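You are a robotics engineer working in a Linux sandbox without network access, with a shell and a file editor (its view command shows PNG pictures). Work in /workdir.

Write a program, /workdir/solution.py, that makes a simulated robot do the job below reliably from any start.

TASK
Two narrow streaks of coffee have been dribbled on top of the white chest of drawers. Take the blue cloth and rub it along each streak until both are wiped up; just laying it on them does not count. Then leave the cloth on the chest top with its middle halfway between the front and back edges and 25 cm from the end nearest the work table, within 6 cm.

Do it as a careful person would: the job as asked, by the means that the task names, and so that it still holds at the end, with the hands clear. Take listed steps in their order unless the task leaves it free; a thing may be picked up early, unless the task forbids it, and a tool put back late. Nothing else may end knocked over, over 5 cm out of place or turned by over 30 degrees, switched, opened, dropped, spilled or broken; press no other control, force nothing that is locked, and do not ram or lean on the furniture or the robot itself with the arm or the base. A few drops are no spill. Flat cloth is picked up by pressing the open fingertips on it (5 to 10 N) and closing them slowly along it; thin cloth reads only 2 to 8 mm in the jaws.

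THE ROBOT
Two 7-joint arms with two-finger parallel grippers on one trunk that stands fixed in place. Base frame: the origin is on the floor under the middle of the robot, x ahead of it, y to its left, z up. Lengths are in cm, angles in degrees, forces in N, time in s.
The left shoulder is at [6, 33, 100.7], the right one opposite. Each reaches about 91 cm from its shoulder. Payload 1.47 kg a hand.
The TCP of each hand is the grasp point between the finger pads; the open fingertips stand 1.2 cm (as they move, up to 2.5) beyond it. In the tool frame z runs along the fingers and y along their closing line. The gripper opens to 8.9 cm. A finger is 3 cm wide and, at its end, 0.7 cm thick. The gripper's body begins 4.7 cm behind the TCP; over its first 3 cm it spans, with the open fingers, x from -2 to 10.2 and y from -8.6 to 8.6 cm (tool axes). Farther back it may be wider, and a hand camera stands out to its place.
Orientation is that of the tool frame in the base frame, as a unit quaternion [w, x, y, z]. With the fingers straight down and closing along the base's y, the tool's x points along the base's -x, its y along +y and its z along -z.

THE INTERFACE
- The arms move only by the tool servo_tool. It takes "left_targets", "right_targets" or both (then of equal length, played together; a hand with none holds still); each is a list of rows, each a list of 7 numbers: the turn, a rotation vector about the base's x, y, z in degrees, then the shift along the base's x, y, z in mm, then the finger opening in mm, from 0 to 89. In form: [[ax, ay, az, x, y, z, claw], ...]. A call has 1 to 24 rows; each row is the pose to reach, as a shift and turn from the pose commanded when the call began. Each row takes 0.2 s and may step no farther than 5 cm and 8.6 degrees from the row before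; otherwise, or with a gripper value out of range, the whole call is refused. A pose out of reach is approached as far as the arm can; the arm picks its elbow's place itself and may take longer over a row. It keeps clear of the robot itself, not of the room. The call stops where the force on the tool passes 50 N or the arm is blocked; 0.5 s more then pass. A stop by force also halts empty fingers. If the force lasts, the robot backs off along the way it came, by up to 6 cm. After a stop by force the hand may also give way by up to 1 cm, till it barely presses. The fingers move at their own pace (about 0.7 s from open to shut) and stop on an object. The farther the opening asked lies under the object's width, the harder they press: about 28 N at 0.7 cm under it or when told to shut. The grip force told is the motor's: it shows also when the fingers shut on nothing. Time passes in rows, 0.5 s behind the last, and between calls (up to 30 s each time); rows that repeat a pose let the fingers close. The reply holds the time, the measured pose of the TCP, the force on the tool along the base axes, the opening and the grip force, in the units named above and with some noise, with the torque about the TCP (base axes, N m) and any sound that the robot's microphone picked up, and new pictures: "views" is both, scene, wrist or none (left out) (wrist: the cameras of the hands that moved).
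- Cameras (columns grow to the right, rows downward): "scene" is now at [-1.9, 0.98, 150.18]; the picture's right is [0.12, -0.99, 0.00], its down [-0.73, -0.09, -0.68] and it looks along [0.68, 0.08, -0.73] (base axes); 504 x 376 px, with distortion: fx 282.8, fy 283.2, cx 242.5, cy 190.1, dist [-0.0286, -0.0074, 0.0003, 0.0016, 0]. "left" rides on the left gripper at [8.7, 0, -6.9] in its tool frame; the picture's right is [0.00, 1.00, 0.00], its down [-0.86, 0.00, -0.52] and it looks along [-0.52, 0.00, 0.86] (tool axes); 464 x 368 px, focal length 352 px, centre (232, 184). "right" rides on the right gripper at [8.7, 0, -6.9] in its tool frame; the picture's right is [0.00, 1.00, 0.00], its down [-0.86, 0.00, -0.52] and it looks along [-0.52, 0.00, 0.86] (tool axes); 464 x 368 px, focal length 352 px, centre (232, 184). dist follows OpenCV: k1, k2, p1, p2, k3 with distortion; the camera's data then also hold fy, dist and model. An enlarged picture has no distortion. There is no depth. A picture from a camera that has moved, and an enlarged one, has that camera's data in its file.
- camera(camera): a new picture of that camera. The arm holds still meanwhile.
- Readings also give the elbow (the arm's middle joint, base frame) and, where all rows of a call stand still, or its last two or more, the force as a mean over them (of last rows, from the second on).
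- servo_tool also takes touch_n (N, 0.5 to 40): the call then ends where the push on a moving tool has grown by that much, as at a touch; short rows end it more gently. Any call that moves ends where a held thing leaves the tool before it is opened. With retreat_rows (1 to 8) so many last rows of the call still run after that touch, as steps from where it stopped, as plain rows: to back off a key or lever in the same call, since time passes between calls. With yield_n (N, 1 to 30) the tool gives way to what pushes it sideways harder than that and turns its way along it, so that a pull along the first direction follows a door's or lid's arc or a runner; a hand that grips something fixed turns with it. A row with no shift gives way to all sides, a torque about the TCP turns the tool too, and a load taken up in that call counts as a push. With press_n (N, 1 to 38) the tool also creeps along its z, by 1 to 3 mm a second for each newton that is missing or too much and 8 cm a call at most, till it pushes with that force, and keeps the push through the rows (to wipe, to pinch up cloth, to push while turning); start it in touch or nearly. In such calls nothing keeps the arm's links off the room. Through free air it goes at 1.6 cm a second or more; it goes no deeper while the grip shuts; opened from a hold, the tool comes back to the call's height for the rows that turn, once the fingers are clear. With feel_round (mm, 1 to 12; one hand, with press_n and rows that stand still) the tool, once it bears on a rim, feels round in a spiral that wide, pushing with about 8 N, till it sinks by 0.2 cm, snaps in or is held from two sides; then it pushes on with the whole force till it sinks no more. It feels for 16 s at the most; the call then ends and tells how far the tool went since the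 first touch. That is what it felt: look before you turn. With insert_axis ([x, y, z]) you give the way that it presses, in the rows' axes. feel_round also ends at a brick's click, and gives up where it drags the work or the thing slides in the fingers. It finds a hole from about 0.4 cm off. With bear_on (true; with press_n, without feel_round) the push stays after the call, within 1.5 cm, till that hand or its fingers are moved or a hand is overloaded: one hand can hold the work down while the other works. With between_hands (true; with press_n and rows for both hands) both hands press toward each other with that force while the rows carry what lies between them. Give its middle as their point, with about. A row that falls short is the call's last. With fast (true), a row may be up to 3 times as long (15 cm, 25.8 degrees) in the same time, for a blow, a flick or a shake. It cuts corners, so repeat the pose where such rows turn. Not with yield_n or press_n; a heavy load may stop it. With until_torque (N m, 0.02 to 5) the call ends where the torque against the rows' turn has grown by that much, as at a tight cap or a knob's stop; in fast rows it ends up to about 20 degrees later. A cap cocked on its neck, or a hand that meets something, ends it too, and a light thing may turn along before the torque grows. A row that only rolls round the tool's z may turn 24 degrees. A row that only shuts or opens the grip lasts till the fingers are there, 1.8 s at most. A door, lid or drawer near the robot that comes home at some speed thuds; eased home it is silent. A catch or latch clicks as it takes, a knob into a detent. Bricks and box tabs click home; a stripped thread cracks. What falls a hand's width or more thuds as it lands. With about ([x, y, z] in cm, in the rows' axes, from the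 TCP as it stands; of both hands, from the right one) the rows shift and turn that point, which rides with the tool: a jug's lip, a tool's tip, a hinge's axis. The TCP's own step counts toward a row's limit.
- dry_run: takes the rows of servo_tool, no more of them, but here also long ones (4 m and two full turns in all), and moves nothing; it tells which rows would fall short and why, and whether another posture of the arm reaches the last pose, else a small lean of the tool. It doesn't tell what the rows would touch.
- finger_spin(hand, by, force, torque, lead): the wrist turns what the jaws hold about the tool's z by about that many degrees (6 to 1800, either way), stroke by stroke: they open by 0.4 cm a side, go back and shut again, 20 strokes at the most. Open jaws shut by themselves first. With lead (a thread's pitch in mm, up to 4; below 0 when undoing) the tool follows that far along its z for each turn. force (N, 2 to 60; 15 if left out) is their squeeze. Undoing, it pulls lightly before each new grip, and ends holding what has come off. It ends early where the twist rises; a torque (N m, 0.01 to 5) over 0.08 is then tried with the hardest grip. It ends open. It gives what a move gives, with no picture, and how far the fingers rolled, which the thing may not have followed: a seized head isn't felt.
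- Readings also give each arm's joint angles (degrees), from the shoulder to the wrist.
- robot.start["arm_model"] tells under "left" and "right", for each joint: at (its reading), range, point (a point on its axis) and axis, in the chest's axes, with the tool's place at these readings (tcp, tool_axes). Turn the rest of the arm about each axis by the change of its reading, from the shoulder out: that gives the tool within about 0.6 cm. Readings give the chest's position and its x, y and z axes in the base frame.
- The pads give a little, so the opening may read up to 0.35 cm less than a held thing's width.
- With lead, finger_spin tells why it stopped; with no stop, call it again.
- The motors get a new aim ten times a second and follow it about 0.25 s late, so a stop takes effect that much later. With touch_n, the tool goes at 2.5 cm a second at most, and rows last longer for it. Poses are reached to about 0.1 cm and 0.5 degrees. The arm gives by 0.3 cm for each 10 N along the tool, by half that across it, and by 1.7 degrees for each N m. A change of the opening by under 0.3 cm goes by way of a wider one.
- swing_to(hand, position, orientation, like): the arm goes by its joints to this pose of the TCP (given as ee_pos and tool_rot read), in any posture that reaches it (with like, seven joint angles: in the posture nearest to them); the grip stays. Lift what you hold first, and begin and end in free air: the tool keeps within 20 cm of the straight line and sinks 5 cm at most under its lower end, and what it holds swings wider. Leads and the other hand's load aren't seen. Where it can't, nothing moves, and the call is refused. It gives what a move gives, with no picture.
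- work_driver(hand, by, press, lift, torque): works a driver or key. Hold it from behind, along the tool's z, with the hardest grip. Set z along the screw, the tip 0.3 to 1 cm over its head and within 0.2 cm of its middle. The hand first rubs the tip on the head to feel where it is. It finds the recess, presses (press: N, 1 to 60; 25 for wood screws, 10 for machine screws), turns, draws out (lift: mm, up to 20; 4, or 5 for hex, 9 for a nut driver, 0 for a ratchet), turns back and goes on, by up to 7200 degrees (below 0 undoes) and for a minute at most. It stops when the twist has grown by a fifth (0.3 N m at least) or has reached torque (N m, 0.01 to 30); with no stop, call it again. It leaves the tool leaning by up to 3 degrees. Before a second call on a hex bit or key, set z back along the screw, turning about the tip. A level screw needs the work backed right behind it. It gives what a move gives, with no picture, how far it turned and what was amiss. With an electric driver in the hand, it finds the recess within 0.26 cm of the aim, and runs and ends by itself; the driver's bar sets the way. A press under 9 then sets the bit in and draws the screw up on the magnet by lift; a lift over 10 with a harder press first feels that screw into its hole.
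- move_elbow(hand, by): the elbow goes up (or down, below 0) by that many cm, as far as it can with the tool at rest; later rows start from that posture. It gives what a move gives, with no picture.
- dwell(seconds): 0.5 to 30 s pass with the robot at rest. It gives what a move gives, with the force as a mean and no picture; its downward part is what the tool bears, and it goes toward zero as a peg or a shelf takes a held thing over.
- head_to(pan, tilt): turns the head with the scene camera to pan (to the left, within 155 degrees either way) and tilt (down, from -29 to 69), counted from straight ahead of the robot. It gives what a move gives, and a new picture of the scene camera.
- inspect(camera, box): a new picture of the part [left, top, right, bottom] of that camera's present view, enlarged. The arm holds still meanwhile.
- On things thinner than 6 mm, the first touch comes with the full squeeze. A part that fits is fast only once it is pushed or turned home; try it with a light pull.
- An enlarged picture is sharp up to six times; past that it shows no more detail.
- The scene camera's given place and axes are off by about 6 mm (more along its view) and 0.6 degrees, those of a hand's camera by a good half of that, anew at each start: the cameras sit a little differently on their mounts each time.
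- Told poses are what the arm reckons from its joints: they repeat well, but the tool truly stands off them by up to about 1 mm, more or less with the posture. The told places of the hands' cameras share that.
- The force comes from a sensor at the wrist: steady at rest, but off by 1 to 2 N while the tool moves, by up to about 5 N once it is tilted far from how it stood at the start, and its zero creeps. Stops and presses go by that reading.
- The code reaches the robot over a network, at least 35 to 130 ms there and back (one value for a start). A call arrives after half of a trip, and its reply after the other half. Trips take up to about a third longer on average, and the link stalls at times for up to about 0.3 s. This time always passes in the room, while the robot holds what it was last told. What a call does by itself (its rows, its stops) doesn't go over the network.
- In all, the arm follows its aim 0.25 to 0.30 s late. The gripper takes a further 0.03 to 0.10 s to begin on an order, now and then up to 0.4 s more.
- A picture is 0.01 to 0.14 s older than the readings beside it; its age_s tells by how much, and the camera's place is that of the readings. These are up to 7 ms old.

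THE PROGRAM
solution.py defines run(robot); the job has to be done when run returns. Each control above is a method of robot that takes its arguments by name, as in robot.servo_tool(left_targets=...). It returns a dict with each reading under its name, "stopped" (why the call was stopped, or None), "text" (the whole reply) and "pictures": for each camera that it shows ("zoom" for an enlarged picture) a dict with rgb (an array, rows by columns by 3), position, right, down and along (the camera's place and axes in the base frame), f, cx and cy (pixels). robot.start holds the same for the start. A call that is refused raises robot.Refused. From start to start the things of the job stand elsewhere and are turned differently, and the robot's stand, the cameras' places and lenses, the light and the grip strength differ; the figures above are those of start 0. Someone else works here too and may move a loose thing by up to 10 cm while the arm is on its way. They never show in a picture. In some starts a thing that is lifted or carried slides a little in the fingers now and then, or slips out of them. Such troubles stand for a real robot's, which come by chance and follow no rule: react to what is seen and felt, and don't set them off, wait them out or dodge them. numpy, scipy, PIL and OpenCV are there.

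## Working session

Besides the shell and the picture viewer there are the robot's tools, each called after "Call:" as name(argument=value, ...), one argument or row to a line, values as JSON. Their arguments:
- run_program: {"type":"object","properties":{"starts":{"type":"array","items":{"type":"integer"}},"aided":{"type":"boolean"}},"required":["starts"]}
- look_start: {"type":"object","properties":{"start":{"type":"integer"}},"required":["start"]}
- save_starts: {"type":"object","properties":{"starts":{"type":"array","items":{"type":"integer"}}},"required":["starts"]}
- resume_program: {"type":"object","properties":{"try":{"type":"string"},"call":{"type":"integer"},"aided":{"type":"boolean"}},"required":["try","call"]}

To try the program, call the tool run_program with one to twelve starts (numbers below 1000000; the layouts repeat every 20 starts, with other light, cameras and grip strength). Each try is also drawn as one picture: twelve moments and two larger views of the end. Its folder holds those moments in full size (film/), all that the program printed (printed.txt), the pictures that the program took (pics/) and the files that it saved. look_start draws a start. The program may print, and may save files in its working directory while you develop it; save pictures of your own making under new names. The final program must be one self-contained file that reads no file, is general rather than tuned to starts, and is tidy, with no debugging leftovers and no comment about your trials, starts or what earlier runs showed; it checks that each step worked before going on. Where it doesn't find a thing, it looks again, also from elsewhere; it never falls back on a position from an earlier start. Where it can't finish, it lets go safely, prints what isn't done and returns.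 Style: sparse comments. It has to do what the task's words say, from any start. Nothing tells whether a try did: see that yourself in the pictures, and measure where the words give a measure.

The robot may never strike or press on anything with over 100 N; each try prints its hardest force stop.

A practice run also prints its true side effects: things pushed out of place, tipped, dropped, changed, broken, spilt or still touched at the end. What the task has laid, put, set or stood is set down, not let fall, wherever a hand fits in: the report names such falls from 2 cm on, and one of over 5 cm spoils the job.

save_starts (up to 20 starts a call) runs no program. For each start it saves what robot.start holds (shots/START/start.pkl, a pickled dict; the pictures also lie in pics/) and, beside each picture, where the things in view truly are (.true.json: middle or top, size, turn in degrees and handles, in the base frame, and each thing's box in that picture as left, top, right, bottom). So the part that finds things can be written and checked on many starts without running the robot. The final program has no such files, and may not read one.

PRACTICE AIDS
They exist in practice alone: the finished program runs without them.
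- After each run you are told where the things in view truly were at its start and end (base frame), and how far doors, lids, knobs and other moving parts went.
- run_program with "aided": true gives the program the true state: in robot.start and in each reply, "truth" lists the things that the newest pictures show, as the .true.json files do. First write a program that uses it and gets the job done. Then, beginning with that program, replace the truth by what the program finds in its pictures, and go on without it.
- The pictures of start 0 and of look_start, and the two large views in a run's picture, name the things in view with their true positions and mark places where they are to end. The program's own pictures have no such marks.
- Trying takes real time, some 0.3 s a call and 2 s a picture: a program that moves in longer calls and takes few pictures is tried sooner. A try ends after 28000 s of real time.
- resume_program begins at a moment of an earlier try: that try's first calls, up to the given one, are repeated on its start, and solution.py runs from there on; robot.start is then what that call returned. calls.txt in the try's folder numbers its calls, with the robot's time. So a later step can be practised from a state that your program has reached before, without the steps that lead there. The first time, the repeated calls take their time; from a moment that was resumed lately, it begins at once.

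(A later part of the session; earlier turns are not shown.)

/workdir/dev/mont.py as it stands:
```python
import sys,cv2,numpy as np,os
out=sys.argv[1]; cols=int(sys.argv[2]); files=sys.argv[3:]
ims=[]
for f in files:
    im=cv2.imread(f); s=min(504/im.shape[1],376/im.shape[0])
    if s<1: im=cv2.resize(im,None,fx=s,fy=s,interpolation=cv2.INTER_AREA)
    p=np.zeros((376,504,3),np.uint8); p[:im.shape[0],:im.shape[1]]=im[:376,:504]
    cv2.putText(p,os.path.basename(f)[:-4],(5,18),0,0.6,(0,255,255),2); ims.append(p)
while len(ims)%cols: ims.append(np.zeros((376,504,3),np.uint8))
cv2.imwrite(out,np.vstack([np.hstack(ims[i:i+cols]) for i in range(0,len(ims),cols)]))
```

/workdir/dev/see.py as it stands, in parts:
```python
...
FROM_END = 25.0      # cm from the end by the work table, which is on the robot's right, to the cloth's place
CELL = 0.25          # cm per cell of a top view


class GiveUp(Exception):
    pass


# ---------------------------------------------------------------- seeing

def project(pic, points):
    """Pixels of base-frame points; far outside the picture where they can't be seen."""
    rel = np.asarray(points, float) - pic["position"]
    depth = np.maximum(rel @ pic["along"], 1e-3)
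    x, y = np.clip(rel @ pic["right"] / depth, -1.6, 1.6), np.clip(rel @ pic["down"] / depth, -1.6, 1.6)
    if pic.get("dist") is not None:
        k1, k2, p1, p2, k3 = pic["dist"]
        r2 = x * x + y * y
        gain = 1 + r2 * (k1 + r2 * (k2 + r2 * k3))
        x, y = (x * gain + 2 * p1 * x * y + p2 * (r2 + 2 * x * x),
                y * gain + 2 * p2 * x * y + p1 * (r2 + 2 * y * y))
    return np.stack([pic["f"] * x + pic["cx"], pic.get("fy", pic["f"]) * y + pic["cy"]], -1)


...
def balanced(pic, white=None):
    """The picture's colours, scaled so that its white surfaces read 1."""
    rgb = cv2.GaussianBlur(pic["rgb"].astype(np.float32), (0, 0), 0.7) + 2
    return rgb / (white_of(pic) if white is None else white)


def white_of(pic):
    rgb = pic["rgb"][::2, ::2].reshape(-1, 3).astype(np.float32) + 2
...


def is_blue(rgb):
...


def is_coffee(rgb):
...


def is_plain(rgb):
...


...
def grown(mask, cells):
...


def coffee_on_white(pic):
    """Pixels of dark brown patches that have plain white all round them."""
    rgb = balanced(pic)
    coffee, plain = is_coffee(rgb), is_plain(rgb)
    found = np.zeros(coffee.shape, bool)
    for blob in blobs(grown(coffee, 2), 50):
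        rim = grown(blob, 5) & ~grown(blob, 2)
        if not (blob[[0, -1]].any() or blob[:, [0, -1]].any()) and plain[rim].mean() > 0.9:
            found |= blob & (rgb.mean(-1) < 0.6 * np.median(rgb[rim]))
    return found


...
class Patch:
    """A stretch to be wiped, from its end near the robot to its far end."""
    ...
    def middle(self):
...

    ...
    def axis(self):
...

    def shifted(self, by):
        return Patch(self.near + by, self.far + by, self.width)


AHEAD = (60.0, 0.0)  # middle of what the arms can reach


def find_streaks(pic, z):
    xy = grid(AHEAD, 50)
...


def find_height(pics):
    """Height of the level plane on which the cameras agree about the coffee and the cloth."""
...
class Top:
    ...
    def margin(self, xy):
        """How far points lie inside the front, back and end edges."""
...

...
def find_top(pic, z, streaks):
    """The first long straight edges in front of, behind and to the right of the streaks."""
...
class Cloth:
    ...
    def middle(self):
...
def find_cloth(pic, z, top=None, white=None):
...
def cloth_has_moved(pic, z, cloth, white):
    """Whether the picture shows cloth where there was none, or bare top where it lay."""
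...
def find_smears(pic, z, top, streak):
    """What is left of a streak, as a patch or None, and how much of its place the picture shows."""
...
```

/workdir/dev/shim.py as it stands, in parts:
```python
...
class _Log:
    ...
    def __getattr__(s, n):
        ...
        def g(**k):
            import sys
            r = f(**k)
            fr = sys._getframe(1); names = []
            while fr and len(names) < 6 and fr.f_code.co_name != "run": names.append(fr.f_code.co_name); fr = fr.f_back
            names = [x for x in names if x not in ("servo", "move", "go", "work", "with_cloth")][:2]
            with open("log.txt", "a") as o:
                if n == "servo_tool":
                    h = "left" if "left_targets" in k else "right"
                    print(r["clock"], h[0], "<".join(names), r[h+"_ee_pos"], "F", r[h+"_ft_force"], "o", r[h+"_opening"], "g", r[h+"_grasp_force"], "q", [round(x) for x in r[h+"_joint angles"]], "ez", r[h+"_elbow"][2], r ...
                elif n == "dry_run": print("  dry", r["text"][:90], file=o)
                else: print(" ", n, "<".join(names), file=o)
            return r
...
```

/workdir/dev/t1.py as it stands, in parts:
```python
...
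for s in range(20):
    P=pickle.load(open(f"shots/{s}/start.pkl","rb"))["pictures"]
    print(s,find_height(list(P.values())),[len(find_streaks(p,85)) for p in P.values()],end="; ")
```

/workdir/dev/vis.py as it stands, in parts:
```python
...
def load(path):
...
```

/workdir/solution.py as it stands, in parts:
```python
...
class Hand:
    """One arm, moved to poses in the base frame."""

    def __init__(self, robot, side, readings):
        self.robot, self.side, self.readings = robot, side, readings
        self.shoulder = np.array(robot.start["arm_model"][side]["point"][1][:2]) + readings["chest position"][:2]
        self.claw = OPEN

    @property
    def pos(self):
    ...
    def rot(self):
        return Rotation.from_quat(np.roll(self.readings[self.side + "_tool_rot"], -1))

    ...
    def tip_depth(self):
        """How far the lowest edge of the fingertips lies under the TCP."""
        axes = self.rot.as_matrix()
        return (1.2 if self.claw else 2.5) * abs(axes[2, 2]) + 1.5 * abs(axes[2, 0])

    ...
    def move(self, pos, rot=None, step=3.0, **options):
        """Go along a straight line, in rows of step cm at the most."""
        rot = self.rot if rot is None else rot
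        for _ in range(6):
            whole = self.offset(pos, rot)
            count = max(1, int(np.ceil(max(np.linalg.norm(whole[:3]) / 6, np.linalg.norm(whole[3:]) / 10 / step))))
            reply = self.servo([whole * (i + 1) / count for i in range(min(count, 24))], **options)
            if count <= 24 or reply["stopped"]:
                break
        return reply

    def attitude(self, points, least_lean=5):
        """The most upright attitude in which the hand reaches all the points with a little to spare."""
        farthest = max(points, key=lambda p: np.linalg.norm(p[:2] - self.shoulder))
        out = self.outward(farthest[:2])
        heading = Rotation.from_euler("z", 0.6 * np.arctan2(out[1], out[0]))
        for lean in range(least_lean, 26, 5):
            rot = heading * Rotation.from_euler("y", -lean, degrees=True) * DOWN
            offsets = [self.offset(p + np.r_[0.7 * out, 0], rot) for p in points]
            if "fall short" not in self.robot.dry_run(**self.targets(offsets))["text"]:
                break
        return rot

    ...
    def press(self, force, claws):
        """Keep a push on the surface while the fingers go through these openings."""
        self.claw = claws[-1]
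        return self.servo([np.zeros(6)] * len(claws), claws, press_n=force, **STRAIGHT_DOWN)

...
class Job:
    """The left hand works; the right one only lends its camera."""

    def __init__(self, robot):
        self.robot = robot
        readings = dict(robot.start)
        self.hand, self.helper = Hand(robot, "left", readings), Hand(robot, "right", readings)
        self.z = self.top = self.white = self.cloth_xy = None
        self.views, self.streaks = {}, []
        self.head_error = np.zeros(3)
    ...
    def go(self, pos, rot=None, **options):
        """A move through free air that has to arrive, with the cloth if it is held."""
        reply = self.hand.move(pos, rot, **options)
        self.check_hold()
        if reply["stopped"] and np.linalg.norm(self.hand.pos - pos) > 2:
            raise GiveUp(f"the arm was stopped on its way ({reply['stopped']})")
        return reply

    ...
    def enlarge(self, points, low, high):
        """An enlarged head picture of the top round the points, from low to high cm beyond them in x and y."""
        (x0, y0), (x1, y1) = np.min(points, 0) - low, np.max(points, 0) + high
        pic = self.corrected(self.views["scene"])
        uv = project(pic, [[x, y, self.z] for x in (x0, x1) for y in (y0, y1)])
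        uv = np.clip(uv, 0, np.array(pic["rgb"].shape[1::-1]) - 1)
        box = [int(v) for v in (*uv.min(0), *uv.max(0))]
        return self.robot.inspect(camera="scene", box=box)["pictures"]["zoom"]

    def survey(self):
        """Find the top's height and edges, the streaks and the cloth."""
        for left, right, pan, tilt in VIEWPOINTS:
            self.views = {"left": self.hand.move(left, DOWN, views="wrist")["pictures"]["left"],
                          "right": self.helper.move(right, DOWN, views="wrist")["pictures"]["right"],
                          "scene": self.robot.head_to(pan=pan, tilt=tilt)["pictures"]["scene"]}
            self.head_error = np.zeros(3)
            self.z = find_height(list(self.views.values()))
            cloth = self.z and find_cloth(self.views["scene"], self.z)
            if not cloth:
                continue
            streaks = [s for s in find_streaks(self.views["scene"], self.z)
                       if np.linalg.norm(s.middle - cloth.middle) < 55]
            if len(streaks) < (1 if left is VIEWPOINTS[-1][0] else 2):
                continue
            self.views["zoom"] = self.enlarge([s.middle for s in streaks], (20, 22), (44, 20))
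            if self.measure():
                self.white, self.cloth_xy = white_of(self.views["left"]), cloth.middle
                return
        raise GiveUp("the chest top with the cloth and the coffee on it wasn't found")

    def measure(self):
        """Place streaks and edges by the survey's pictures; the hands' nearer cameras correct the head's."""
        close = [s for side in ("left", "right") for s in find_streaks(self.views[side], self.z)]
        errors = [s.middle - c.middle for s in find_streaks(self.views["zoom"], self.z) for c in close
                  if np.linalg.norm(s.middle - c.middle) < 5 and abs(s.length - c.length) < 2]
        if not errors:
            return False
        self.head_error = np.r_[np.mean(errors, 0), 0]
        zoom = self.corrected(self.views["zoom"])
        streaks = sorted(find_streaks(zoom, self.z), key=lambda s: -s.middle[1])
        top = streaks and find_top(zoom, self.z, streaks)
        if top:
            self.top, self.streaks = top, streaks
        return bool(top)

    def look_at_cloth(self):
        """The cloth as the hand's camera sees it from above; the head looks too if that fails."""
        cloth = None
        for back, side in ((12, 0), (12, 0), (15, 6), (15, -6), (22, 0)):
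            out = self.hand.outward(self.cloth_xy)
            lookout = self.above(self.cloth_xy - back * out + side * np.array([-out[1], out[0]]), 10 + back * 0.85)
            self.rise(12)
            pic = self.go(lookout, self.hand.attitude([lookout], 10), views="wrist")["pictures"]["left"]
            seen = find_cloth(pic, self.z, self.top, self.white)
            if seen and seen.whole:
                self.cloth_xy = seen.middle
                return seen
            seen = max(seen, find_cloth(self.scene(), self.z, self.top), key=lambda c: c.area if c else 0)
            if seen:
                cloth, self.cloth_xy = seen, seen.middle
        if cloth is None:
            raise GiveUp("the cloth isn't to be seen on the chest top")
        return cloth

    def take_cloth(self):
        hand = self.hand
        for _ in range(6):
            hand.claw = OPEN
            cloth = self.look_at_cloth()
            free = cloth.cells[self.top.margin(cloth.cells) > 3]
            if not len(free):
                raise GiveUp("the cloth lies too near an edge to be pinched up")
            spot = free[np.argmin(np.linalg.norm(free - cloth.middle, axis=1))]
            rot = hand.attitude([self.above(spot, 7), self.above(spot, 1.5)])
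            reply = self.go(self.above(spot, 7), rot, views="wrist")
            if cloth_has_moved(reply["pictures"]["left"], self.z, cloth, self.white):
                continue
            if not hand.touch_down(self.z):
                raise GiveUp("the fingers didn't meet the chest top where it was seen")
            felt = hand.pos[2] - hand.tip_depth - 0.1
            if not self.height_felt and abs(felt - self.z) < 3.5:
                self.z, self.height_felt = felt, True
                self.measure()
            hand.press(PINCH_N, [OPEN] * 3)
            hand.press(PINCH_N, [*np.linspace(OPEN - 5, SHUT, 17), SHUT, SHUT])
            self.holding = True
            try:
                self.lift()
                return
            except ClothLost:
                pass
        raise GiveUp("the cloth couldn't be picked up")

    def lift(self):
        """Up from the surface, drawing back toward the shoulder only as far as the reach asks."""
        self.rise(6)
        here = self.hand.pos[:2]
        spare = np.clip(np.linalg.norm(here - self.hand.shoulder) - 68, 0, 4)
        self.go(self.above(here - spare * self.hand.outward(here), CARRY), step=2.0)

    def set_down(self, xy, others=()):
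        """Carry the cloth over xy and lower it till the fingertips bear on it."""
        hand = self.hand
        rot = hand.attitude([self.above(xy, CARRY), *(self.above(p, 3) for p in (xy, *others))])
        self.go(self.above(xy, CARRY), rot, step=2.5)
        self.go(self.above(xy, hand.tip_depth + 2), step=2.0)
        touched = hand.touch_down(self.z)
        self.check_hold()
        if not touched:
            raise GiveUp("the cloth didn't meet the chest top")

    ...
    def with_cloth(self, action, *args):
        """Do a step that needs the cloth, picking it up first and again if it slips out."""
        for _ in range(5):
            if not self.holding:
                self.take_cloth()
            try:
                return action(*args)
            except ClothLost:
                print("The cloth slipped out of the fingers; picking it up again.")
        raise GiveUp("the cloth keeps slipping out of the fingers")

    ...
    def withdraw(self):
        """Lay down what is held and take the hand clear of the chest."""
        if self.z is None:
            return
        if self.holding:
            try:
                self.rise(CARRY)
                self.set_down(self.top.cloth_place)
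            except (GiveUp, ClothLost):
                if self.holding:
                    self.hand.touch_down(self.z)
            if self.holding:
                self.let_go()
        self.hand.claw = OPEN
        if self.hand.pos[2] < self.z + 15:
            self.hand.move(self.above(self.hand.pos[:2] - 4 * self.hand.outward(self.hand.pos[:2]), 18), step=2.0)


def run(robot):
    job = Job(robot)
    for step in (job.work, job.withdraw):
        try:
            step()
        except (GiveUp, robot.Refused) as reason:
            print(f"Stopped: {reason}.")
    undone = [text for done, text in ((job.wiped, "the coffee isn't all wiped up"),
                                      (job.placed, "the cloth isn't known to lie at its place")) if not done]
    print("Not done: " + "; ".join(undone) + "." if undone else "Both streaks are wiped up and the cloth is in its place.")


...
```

View /workdir/runs/006_start2/film.png

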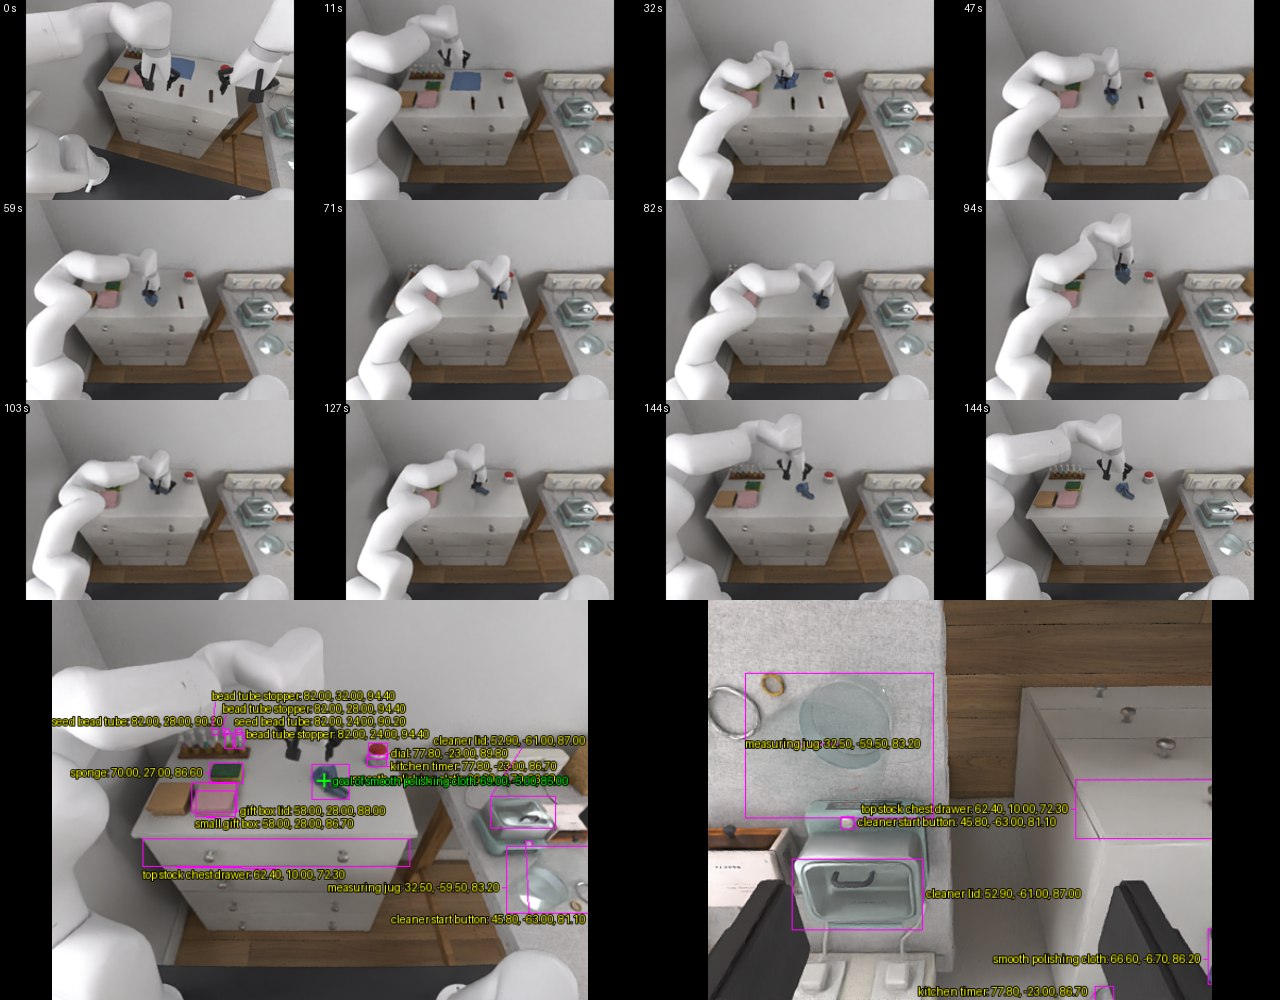

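```bash
cd /workdir; ls -l --time-style=full-iso runs/006_*/film.png | cut -c30-; for s in 4 1; do echo == $s; grep -E ">|SHORT|press<|lift<" runs/006_start$s/log.txt | sed -E 's/ q \[.*ez / ez /; s/np\.(float64|True_)//g' | cut -c1-110; done; python3 dev/mont.py view/a.png 3 $(for s in 2 4 1; do ls runs/006_start$s/pics/*zoom.png | tail -2; ls runs/006_start$s/pics/*left.png | tail -1; done)
```

```text
112 1970-01-01 00:00:00.000000000 +0000 runs/006_start1/film.png
994 1970-01-01 00:00:00.000000000 +0000 runs/006_start2/film.png
376 1970-01-01 00:00:00.000000000 +0000 runs/006_start4/film.png
== 4
   > find_height 84.0
   > find_cloth (array([74.7,  1.7]), 385.625, )
   > find_top (array([ 64.1, -10.3]), (45.25))
   > find_cloth (array([73.2,  0.7]), 429.0, )
   > cloth_has_moved False
   > find_top (array([63.3, -9.8]), (44.5))
18.1 l press<take_cloth [73.3, 0.7, 86.55] F [0.6, -0.5, 5.9] o 8.93 g 0.1 ez 111.31 None  
22.9 l press<take_cloth [73.29, 0.7, 87.78] F [0.1, -0.3, 6.8] o 0.23 g 28.2 ez 111.31 None  
25.9 l lift<take_cloth [69.57, 2.46, 99.43] F [0.2, -0.2, 0.2] o 0.23 g 27.3 ez 118.2 None  
32.1 l press<wipe [59.56, -4.02, 87.82] F [0.1, -0.7, 5.4] o 0.23 g 27.9 ez 121.11 None  
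53.2 l lift<wipe [59.47, -2.93, 99.48] F [0.3, -0.6, 0.0] o 0.23 g 28.0 ez 123.09 None  
60.3 l press<wipe [59.34, -20.97, 87.94] F [0.3, -0.6, 5.5] o 0.23 g 27.3 ez 115.0 None  
81.7 l lift<wipe [56.62, -17.12, 99.63] F [0.3, -0.3, 0.2] o 0.23 g 27.8 ez 121.69 None  
   > find_smears (None, (1.0))
   > find_smears (None, (1.0))
92.2 l press<let_go [63.28, -9.85, 86.61] F [0.1, -0.1, 2.6] o 8.89 g 0.4 ez 116.3 None  
   > find_cloth (array([ 64.7, -10.2]), 154.625, )
   > find_smears (None, (1.0))
   > find_smears (None, (1.0))
== 1
   > find_height 85.0
   > find_cloth (array([67.6,  0.8]), 388.625, )
   > find_top (array([59. , -9.9]), (44.75))
   > find_cloth (array([67.5,  0.8]), 393.25, )
   > cloth_has_moved False
   > find_top (array([59.1, -9.9]), (45.0))
18.8 l press<take_cloth [67.64, 0.71, 86.43] F [-0.7, 0.9, 6.9] o 8.93 g 0.1 ez 116.4 None  
29.0 l press<take_cloth [67.67, 0.74, 87.71] F [-0.1, 0.9, 6.9] o 0.63 g 3.6 ez 116.7 None  
31.7 l lift<take_cloth [66.19, 1.39, 99.46] F [0.2, 0.0, -0.6] o 0.63 g 3.8 ez 119.1 None  
38.1 l press<wipe [55.14, -3.72, 87.85] F [-0.7, 0.7, 5.7] o 0.63 g 4.1 ez 123.91 None  
59.6 l lift<wipe [55.01, -2.74, 99.52] F [0.1, 0.0, -0.3] o 0.63 g 3.7 ez 125.8 None  
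66.8 l press<wipe [54.98, -20.91, 88.04] F [-0.1, 0.2, 4.6] o 0.63 g 3.8 ez 116.89 None  
88.0 l lift<wipe [52.41, -16.89, 99.45] F [0.1, 0.0, -0.3] o 0.63 g 4.0 ez 122.78 None  
   > find_smears (None, (1.0))
   > find_smears (None, (1.0))
98.5 l press<let_go [59.14, -9.85, 86.58] F [0.2, -0.1, 1.6] o 8.89 g 0.0 ez 117.6 None  
   > find_cloth (array([60.5, -6.2]), 91.5, )
   > find_cloth (array([60.4, -6.3]), 92.375, )
   > cloth_has_moved False
111.4 l press<take_cloth [60.59, -6.39, 86.41] F [-0.4, -0.4, 4.9] o 8.93 g 0.9 ez 118.71 None  
123.9 l press<take_cloth [60.54, -6.43, 87.74] F [-0.6, -0.8, 7.2] o 0.8 g 7.8 ez 118.91 None  
127.4 l lift<take_cloth [60.51, -6.27, 99.54] F [0.2, 0.3, -0.1] o 0.66 g 5.7 ez 119.8 None  
135.8 l press<let_go [58.32, -11.67, 86.47] F [0.1, -0.3, 1.9] o 8.89 g 0.0 ez 116.99 None  
   > find_cloth (array([ 58. , -12.1]), 67.1875, )
   > find_smears (None, (1.0))
   > find_smears (None, (1.0))
```

View /workdir/view/a.png

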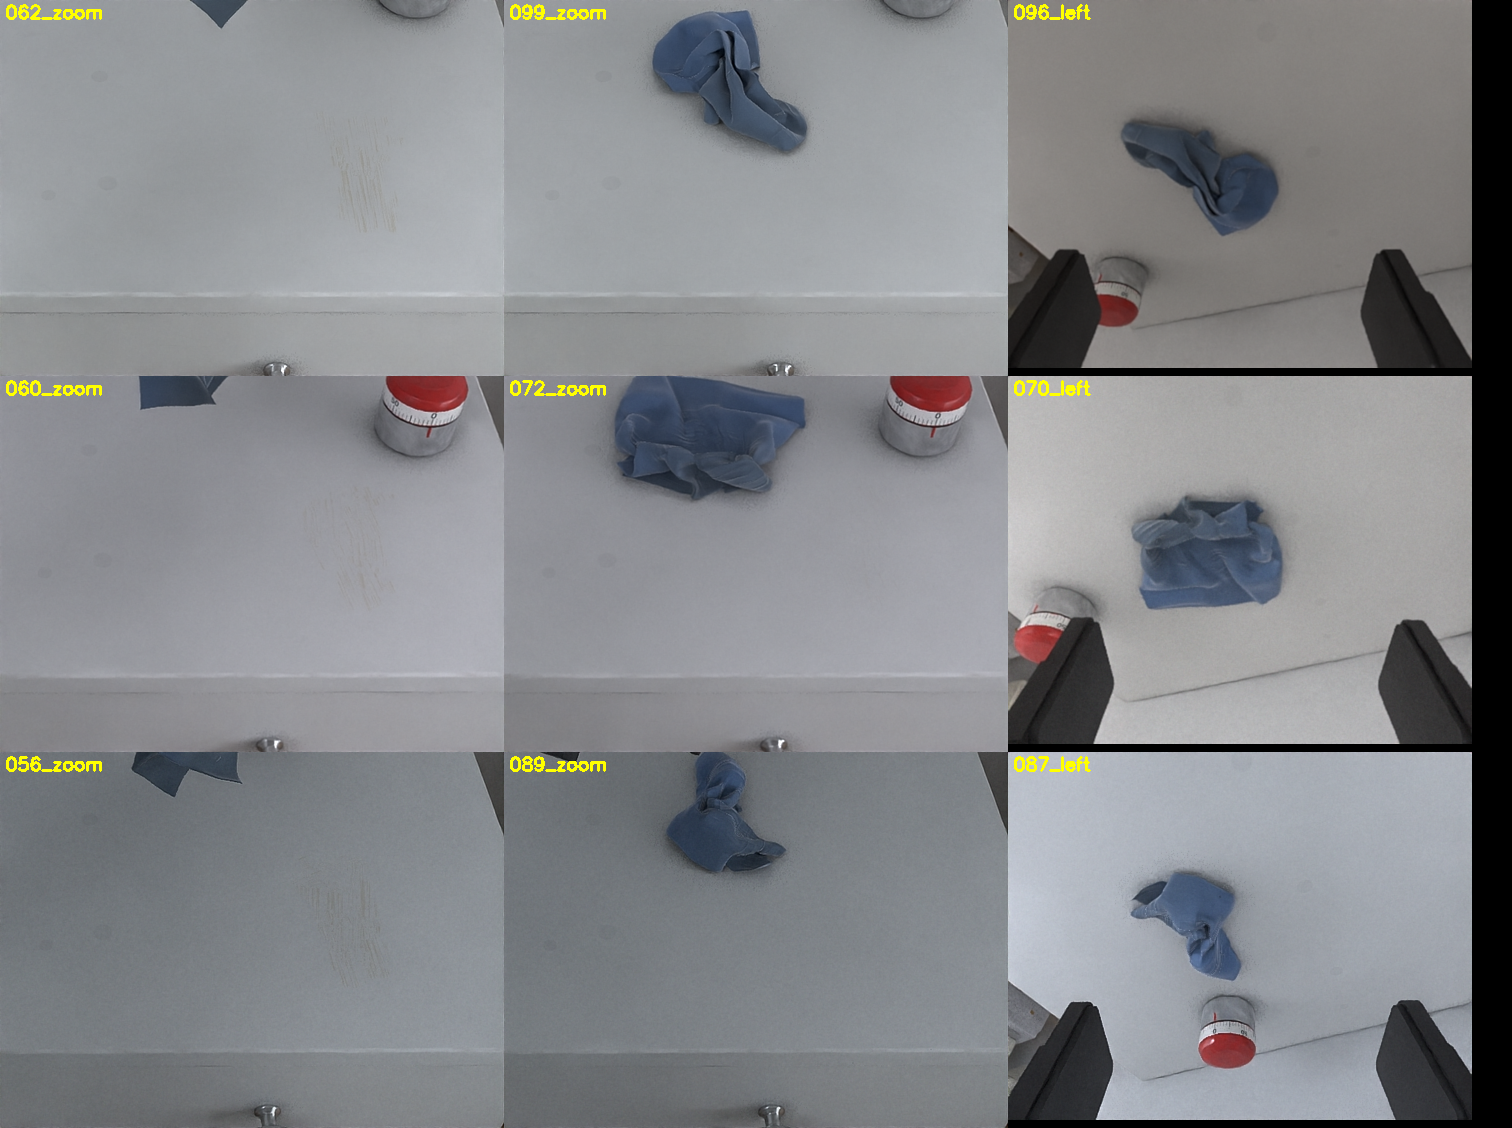

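```bash
cd /workdir; python3 - <<'EOF'
import re
s=open('dev/see.py').read()
s=s.replace('''    """Pixels of dark brown patches that have plain white all round them."""
    rgb = balanced(pic)
    coffee, plain = is_coffee(rgb), is_plain(rgb)
''','''    """Pixels of dark brown patches that have only plain white or the cloth round them."""
    rgb = balanced(pic)
    coffee, plain = is_coffee(rgb), is_plain(rgb) | grown(is_blue(rgb), 2)
''')
s=s.replace('''        if not (blob[[0, -1]].any() or blob[:, [0, -1]].any()) and plain[rim].mean() > 0.9:
            found |= blob & (rgb.mean(-1) < 0.6 * np.median(rgb[rim]))''','''        if not (blob[[0, -1]].any() or blob[:, [0, -1]].any()) and plain[rim].mean() > 0.9:
            found |= blob & (rgb.mean(-1) < 0.6 * np.median(rgb[rim])) & ~is_blue(rgb)''')
s=s.replace('''
    def shifted(self, by):
        return Patch(self.near + by, self.far + by, self.width)
''','')
s=s.replace('''

AHEAD = (60.0, 0.0)  # middle of what the arms can reach
''','')
s=s.replace('''CELL = 0.25          # cm per cell of a top view
''','''CELL = 0.25          # cm per cell of a top view
AHEAD = (60.0, 0.0)  # middle of the area that is searched
''')
s=s.replace('''

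class GiveUp(Exception):
    pass
''','''

class GiveUp(Exception):
    pass


class ClothLost(Exception):
    pass
''')
open('dev/see.py','w').write(s)
EOF
cat > dev/act.py <<'EOF'


# ---------------------------------------------------------------- moving

OPEN, SHUT = 89.0, 0.0
DOWN = Rotation.from_quat([0, 1, 0, 0])
STRAIGHT_DOWN = dict(insert_axis=[0, 0, -1])


class Hand:
    """One arm, moved to poses in the base frame."""

    def __init__(self, robot, side, readings):
        self.robot, self.side, self.readings = robot, side, readings
        self.shoulder = np.array(robot.start["arm_model"][side]["point"][1][:2]) + readings["chest position"][:2]
        self.claw = OPEN

    @property
    def pos(self):
        return np.array(self.readings[self.side + "_ee_pos"], float)

    @property
    def rot(self):
        return Rotation.from_quat(np.roll(self.readings[self.side + "_tool_rot"], -1))

    @property
    def opening(self):
        return self.readings[self.side + "_opening"]

    @property
    def push(self):
        return self.readings[self.side + "_ft_force"][2]

    @property
    def tip_depth(self):
        """How far the lowest edge of the fingertips lies under the TCP."""
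        axes = self.rot.as_matrix()
        return (1.2 if self.claw == OPEN else 2.5) * abs(axes[2, 2]) + 1.5 * abs(axes[2, 0])

    @property
    def tip_height(self):
        return self.pos[2] - self.tip_depth

    def reach_to(self, xy):
        return np.linalg.norm(xy - self.shoulder, axis=-1)

    def outward(self, xy):
        return (xy - self.shoulder) / self.reach_to(xy)

    def offset(self, pos, rot):
        return np.r_[(rot * self.rot.inv()).as_rotvec(degrees=True), (np.asarray(pos) - self.pos) * 10]

    def targets(self, offsets, claws=None):
        claws = [self.claw] * len(offsets) if claws is None else claws
        return {self.side + "_targets": [[*map(float, o), float(c)] for o, c in zip(offsets, claws)]}

    def servo(self, offsets, claws=None, **options):
        reply = self.robot.servo_tool(**self.targets(offsets, claws), **options)
        self.readings.update(reply)
        return reply

    def move(self, pos, rot=None, step=3.0, **options):
        """Go along a straight line, in rows of step cm at the most."""
        rot = self.rot if rot is None else rot
        for _ in range(6):
            whole = self.offset(pos, rot)
            count = max(1, int(np.ceil(max(np.linalg.norm(whole[:3]) / 6, np.linalg.norm(whole[3:]) / 10 / step))))
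            reply = self.servo([whole * (i + 1) / count for i in range(min(count, 24))], **options)
            if count <= 24 or reply["stopped"]:
                break
        return reply

    def attitude(self, points, least_lean=5):
        """The most upright attitude in which the hand reaches all the points with a little to spare."""
        out = self.outward(max((p[:2] for p in points), key=self.reach_to))
        # Straight along the arm, the last joint would be at its end.
        heading = Rotation.from_euler("z", np.degrees(np.arctan2(out[1], out[0])) + 15, degrees=True)
        for lean in range(least_lean, 26, 5):
            rot = heading * Rotation.from_euler("y", -lean, degrees=True) * DOWN
            offsets = [self.offset(p + np.r_[0.7 * out, 0], rot) for p in points]
            if "fall short" not in self.robot.dry_run(**self.targets(offsets))["text"]:
                break
        return rot

    def touch_down(self, z, doubt):
        """Lower the fingertips gently till they touch; whether that is within doubt cm of height z."""
        for _ in range(3):
            before = self.tip_height
            self.move([*self.pos[:2], z + self.tip_depth - doubt], step=0.5, touch_n=3)
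            if self.tip_height < z + doubt or self.tip_height > before - 0.3:
                break
        return self.tip_height < z + doubt

    def press(self, force, claws, **options):
        """Keep a push on the surface while the fingers go through these openings."""
        self.claw = claws[-1]
        return self.servo([np.zeros(6)] * len(claws), claws, press_n=force, **STRAIGHT_DOWN, **options)

    def bear_on(self, force, **options):
        for _ in range(3):
            reply = self.press(force, [self.claw] * 3, **options)
            if self.push > force / 2:
                return reply
        raise GiveUp("the fingers don't meet the chest top where it was seen")

    def rub(self, corners, force, step=1.4):
        """Slide along a path on the surface under a steady push, till its end or a stop."""
        path, here = [], self.pos[:2]
        for corner in corners:
            count = int(np.ceil(np.linalg.norm(corner - here) / step))
            path += [here + (corner - here) * (i + 1) / count for i in range(count)]
            here = corner
        for part in np.array_split(path, int(np.ceil(len(path) / 24))):
            offsets = [np.r_[0, 0, 0, (p - self.pos[:2]) * 10, 0] for p in part]
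            reply = self.servo(offsets, press_n=force, **STRAIGHT_DOWN)
            if reply["stopped"] or np.linalg.norm(self.pos[:2] - part[-1]) > 2.5:
                return


# ---------------------------------------------------------------- the job

PINCH_N, RUB_N = 7.0, 8.0
CARRY = 14.5         # cm from the top to the TCP, at which the hanging cloth just clears it
HEAP = 1.3           # cm, mean height of the crumpled cloth
REACH = 79.0         # cm from the shoulder, for a pinch
VIEWPOINTS = [       # left TCP, right TCP, head pan and tilt
    ([38, 17, 118], [36, -27, 117], 0, 47),
    ([32, 24, 122], [30, -20, 122], 12, 42),
    ([42, 30, 120], [40, -36, 120], -12, 52),
]
RIGHT_REST = [26, -48, 116]


class Job:
    """The left hand works; the right one only lends its camera."""

    def __init__(self, robot):
        self.robot = robot
        readings = dict(robot.start)
        self.hand, self.helper = Hand(robot, "left", readings), Hand(robot, "right", readings)
        self.z = self.top = self.white = self.cloth_xy = None
        self.views, self.streaks = {}, []
        self.head_error = np.zeros(3)
        self.handled = self.holding = self.wiped = self.placed = False

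    @property
    def cloth_z(self):
        return self.z + (HEAP if self.handled else 0.1)

    def above(self, xy, height):
        return np.r_[xy, self.z + height]

    def go(self, pos, rot=None, **options):
        """A move through free air that has to arrive, with the cloth if it is held."""
        for _ in range(3):
            reply = self.hand.move(pos, rot, **options)
            self.check_hold()
            reason = reply["stopped"]
            if not reason or np.linalg.norm(self.hand.pos - pos) < 1.5:
                return reply
            if "force" in reason or "block" in reason:
                break
        raise GiveUp(f"the arm was stopped on its way ({reason})")

    def rise(self, height):
        if self.hand.pos[2] < self.z + height - 1:
            self.go(self.above(self.hand.pos[:2], height), step=2.0)

    def check_hold(self):
        if not self.holding or self.hand.opening > 0.1:
            return
        pic = self.robot.camera(camera="left")["pictures"]["left"]
        u, v = project(pic, self.hand.pos + self.hand.rot.apply([1.5, 0, 3.5])).astype(int)
        if is_blue(balanced(pic, self.white))[v - 25:v + 15, u - 30:u + 30].mean() < 0.4:
            self.holding, self.cloth_xy = False, self.hand.pos[:2]
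            raise ClothLost

    def corrected(self, pic):
        return dict(pic, position=pic["position"] - self.head_error)

    def scene(self):
        return self.corrected(self.robot.camera(camera="scene")["pictures"]["scene"])

    def enlarge(self, points, low, high):
        """An enlarged head picture of the top round the points, from low to high cm beyond them in x and y."""
        (x0, y0), (x1, y1) = np.min(points, 0) - low, np.max(points, 0) + high
        pic = self.corrected(self.views["scene"])
        uv = project(pic, [[x, y, self.z] for x in (x0, x1) for y in (y0, y1)])
        uv = np.clip(uv, 0, np.array(pic["rgb"].shape[1::-1]) - 1)
        box = [int(v) for v in (*uv.min(0), *uv.max(0))]
        return self.robot.inspect(camera="scene", box=box)["pictures"]["zoom"]

    def survey(self):
        """Find the top's height and edges, the streaks and the cloth."""
        for wanted in (2, 1):        # the cloth may hide a streak
            for left, right, pan, tilt in VIEWPOINTS:
                self.views = {"left": self.hand.move(left, DOWN, views="wrist")["pictures"]["left"],
                              "right": self.helper.move(right, DOWN, views="wrist")["pictures"]["right"],
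                              "scene": self.robot.head_to(pan=pan, tilt=tilt)["pictures"]["scene"]}
                self.head_error = np.zeros(3)
                self.z = find_height(list(self.views.values()))
                cloth = self.z and find_cloth(self.views["scene"], self.z)
                if not cloth:
                    continue
                streaks = [s for s in find_streaks(self.views["scene"], self.z)
                           if np.linalg.norm(s.middle - cloth.middle) < 55]
                if len(streaks) < wanted:
                    continue
                self.views["zoom"] = self.enlarge([s.middle for s in streaks], (20, 22), (44, 20))
                if self.measure():
                    self.white, self.cloth_xy = white_of(self.views["left"]), cloth.middle
                    return
        raise GiveUp("the chest top with the cloth and the coffee on it wasn't found")

    def measure(self):
        """Place streaks and edges by the survey's pictures; the hands' nearer cameras correct the head's."""
        close = [s for side in ("left", "right") for s in find_streaks(self.views[side], self.z)]
        errors = [s.middle - c.middle for s in find_streaks(self.views["zoom"], self.z) for c in close
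                  if np.linalg.norm(s.middle - c.middle) < 5 and abs(s.length - c.length) < 2]
        if not errors:
            return False
        self.head_error = np.r_[np.mean(errors, 0), 0]
        zoom = self.corrected(self.views["zoom"])
        streaks = sorted(find_streaks(zoom, self.z), key=lambda s: -s.middle[1])
        top = streaks and find_top(zoom, self.z, streaks)
        if top:
            self.top, self.streaks = top, streaks
        return bool(top)

    def look_at_cloth(self):
        """The cloth as the hand's camera sees it from above; the head looks too if that fails."""
        cloth = None
        for back, side in ((12, 0), (12, 0), (15, 6), (15, -6), (22, 0)):
            out = self.hand.outward(self.cloth_xy)
            lookout = self.above(self.cloth_xy - back * out + side * np.array([-out[1], out[0]]), 10 + back * 0.85)
            self.rise(12)
            pic = self.go(lookout, self.hand.attitude([lookout], 10), views="wrist")["pictures"]["left"]
            seen = find_cloth(pic, self.cloth_z, self.top, self.white)
            if seen and seen.whole:
                self.cloth_xy = seen.middle
                return seen
            seen = max(seen, find_cloth(self.scene(), self.cloth_z, self.top), key=lambda c: c.area if c else 0)
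            if seen:
                cloth, self.cloth_xy = seen, seen.middle
        if cloth is None:
            raise GiveUp("the cloth isn't to be seen on the chest top")
        return cloth

    def press_on_cloth(self):
        """Set the open fingertips on the cloth's middle, starting over if it is moved meanwhile."""
        hand, earlier = self.hand, None
        hand.claw = OPEN
        for _ in range(5):
            cloth = self.look_at_cloth()
            confirmed = earlier is not None and np.linalg.norm(cloth.middle - earlier.middle) < 1.5
            earlier = cloth

            def moved(reply):
                return not confirmed and cloth_has_moved(reply["pictures"]["left"], self.cloth_z, cloth, self.white)

            usable = cloth.cells[(self.top.margin(cloth.cells) > 3) & (hand.reach_to(cloth.cells) < REACH)]
            if not len(usable):
                raise GiveUp("the cloth lies where it can't be pinched up")
            spot = usable[np.argmin(np.linalg.norm(usable - cloth.middle, axis=1))]
            rot = hand.attitude([self.above(spot, 7), self.above(spot, 1.5)])
            if moved(self.go(self.above(spot, 7), rot, views="wrist")):
                continue
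            if hand.touch_down(self.z, 3.5) and not moved(hand.bear_on(PINCH_N, views="wrist")):
                return
        raise GiveUp("the fingers couldn't be set on the cloth")

    def take_cloth(self):
        self.placed = False
        for _ in range(5):
            self.press_on_cloth()
            felt = self.hand.tip_height - 0.1
            self.hand.press(PINCH_N, [*np.linspace(OPEN - 5, 14, 15), SHUT, SHUT])
            if not self.handled:
                self.z, self.handled = felt, True
                self.measure()
            self.holding = True
            try:
                return self.lift()
            except ClothLost:
                print("The cloth didn't stay in the fingers; pinching it again.")
        raise GiveUp("the cloth couldn't be picked up")

    def lift(self):
        """Up from the surface, drawing back toward the shoulder only as far as the reach asks."""
        self.rise(6)
        here = self.hand.pos[:2]
        back = np.clip(self.hand.reach_to(here) - 68, 0, 4)
        self.go(self.above(here - back * self.hand.outward(here), CARRY), step=2.0)

    def set_down(self, xy, others=()):
        """Carry the cloth over xy and lower it till the fingertips bear on it."""
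        hand = self.hand
        rot = hand.attitude([self.above(xy, CARRY), *(self.above(p, 3) for p in (xy, *others))])
        self.go(self.above(xy, CARRY), rot, step=2.5)
        self.go(self.above(xy, hand.tip_depth + 6.5), step=2.0)
        arrived = hand.touch_down(self.z, 2.5)
        self.check_hold()
        if not arrived:
            raise GiveUp("something is in the way under the cloth")

    def wipe(self, patch):
        """Rub to and fro along the patch: down its middle, along its sides, then between them."""
        def run_out(end, direction, most):
            return next((p for p in (end + direction * d for d in np.arange(most, 0, -0.5))
                         if self.top.margin(p) > 3.5), end)

        far, near = run_out(patch.far, patch.axis, 2.5), run_out(patch.near, -patch.axis, 2.0)
        side = np.array([-patch.axis[1], patch.axis[0]]) * np.clip(patch.width / 2, 1.5, 3.5)
        self.set_down(far, [near, far - side])
        self.hand.bear_on(RUB_N)
        self.hand.rub([corner for there, back in ((0, 0), (1, -1), (-0.5, 0.5))
                       for corner in (far + there * side, near + there * side, near + back * side, far + back * side)],
                      RUB_N)
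        self.lift()

    def coffee_left(self):
        """Patches still to be wiped; a held cloth is kept out of the head's view of them."""
        place = self.top.cloth_place
        for height in (CARRY + 3.5, CARRY + 10):
            if self.holding:
                self.go(self.above(place, height), self.hand.attitude([self.above(place, height)]), step=2.5)
            self.streaks += [s for s in find_streaks(self.scene(), self.z)
                             if self.top.margin(s.middle) > 1 and np.linalg.norm(s.middle - place) < 45
                             and all(np.linalg.norm(s.middle - k.middle) > 6 for k in self.streaks)]
            zoom = self.corrected(self.enlarge([p for s in self.streaks for p in (s.near, s.far)], 8, 8))
            found = [find_smears(zoom, self.z, self.top, s) for s in self.streaks]
            if not self.holding or min(shown for _, shown in found) > 0.9:
                break
        patches = [patch for patch, _ in found if patch]
        self.wiped = not patches and len(self.streaks) >= 2
        return patches

    def let_go(self):
        """Open against the surface, which spreads the pinched fold, and draw the fingers out."""
        self.hand.press(4, list(np.linspace(8, OPEN, 8)))
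        self.holding, self.cloth_xy = False, self.hand.pos[:2]
        self.hand.move(self.hand.pos - self.hand.rot.apply([0, 0, 12]), step=1.5)

    def with_cloth(self, action, *args):
        """Do a step that needs the cloth, picking it up first and again if it slips out."""
        for _ in range(5):
            if not self.holding:
                self.take_cloth()
            try:
                return action(*args)
            except ClothLost:
                print("The cloth slipped out of the fingers; picking it up again.")
        raise GiveUp("the cloth keeps slipping out of the fingers")

    def wipe_up(self, patches):
        for _ in range(4):
            for patch in patches:
                self.with_cloth(self.wipe, patch)
            patches = self.with_cloth(self.coffee_left)
            if not patches:
                return

    def put_away(self):
        for allowed in (3.0, 3.0, 4.0, 5.0):
            self.with_cloth(self.set_down, self.top.cloth_place)
            self.let_go()
            self.placed = np.linalg.norm(self.look_at_cloth().middle - self.top.cloth_place) < allowed
            if self.placed:
                return

    def work(self):
        self.survey()
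        self.helper.move(RIGHT_REST, DOWN)
        self.take_cloth()
        patches = list(self.streaks)
        for _ in range(2):
            self.wipe_up(patches)
            self.put_away()
            patches = self.coffee_left()
            if not patches:
                return

    def withdraw(self):
        """Lay down what is held and take the hand clear of the chest."""
        if self.top is None:
            return
        if self.holding:
            try:
                self.rise(CARRY)
                self.set_down(self.top.cloth_place)
            except (GiveUp, ClothLost):
                if self.holding:
                    self.hand.touch_down(self.z, 2.5)
        if self.holding:
            self.let_go()
        self.hand.claw = OPEN
        here = self.hand.pos
        if here[2] < self.z + 15:
            self.hand.move(self.above(here[:2] - 4 * self.hand.outward(here[:2]), 18), step=2.0)


def run(robot):
    job = Job(robot)
    for step in (job.work, job.withdraw):
        try:
            step()
        except (GiveUp, robot.Refused) as reason:
            print(f"Stopped: {reason}.")
    undone = [text for done, text in ((job.wiped, "the coffee isn't all wiped up"),
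                                      (job.placed, "the cloth isn't known to lie at its place")) if not done]
    print(f"Not done: {'; '.join(undone)}." if undone else "Both streaks are wiped up and the cloth is in its place.")
EOF
cat dev/see.py dev/act.py dev/shim.py > solution.py; python3 -c "import solution"; python3 dev/t1.py | tail -1; python3 - <<'EOF'
import sys,glob; sys.path.insert(0,'dev')
from vis import load
from see import *
P="runs/002_start0/pics/"; w=white_of(load(P+"014_left"))
for n in ("019_left","020_left","022_left"):
    pic=load(P+n); R=np.array([pic["right"],pic["down"],pic["along"]])
    d=np.array([1.5-8.7,0,3.5+6.9]); u,v=232,int(184+352*(d@[-0.856,0,-0.516])/(d@[-0.516,0,0.856]))
    print(n,u,v,is_blue(balanced(pic,w))[v-25:v+15,u-30:u+30].mean())
EOF
```

```text
0 85.0 [2, 1, 1]; 1 85.5 [2, 1, 1]; 2 85.0 [2, 1, 1]; 3 85.0 [1, 2, 1]; 4 84.0 [2, 2, 1]; 5 86.5 [2, 1, 1]; 6 84.5 [2, 2, 1]; 7 85.5 [2, 1, 1]; 8 84.5 [2, 2, 1]; 9 86.0 [2, 2, 1]; 10 84.0 [2, 1, 1]; 11 84.5 [2, 1, 1]; 12 84.5 [2, 1, 1]; 13 85.5 [2, 1, 1]; 14 85.0 [2, 1, 1]; 15 83.5 [2, 2, 1]; 16 85.0 [2, 1, 1]; 17 84.5 [2, 1, 1]; 18 85.0 [2, 2, 1]; 19 83.5 [2, 1, 0]; 019_left 232 206 0.99875
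020_left 232 206 0.9995833333333334
022_left 232 206 0.995
```

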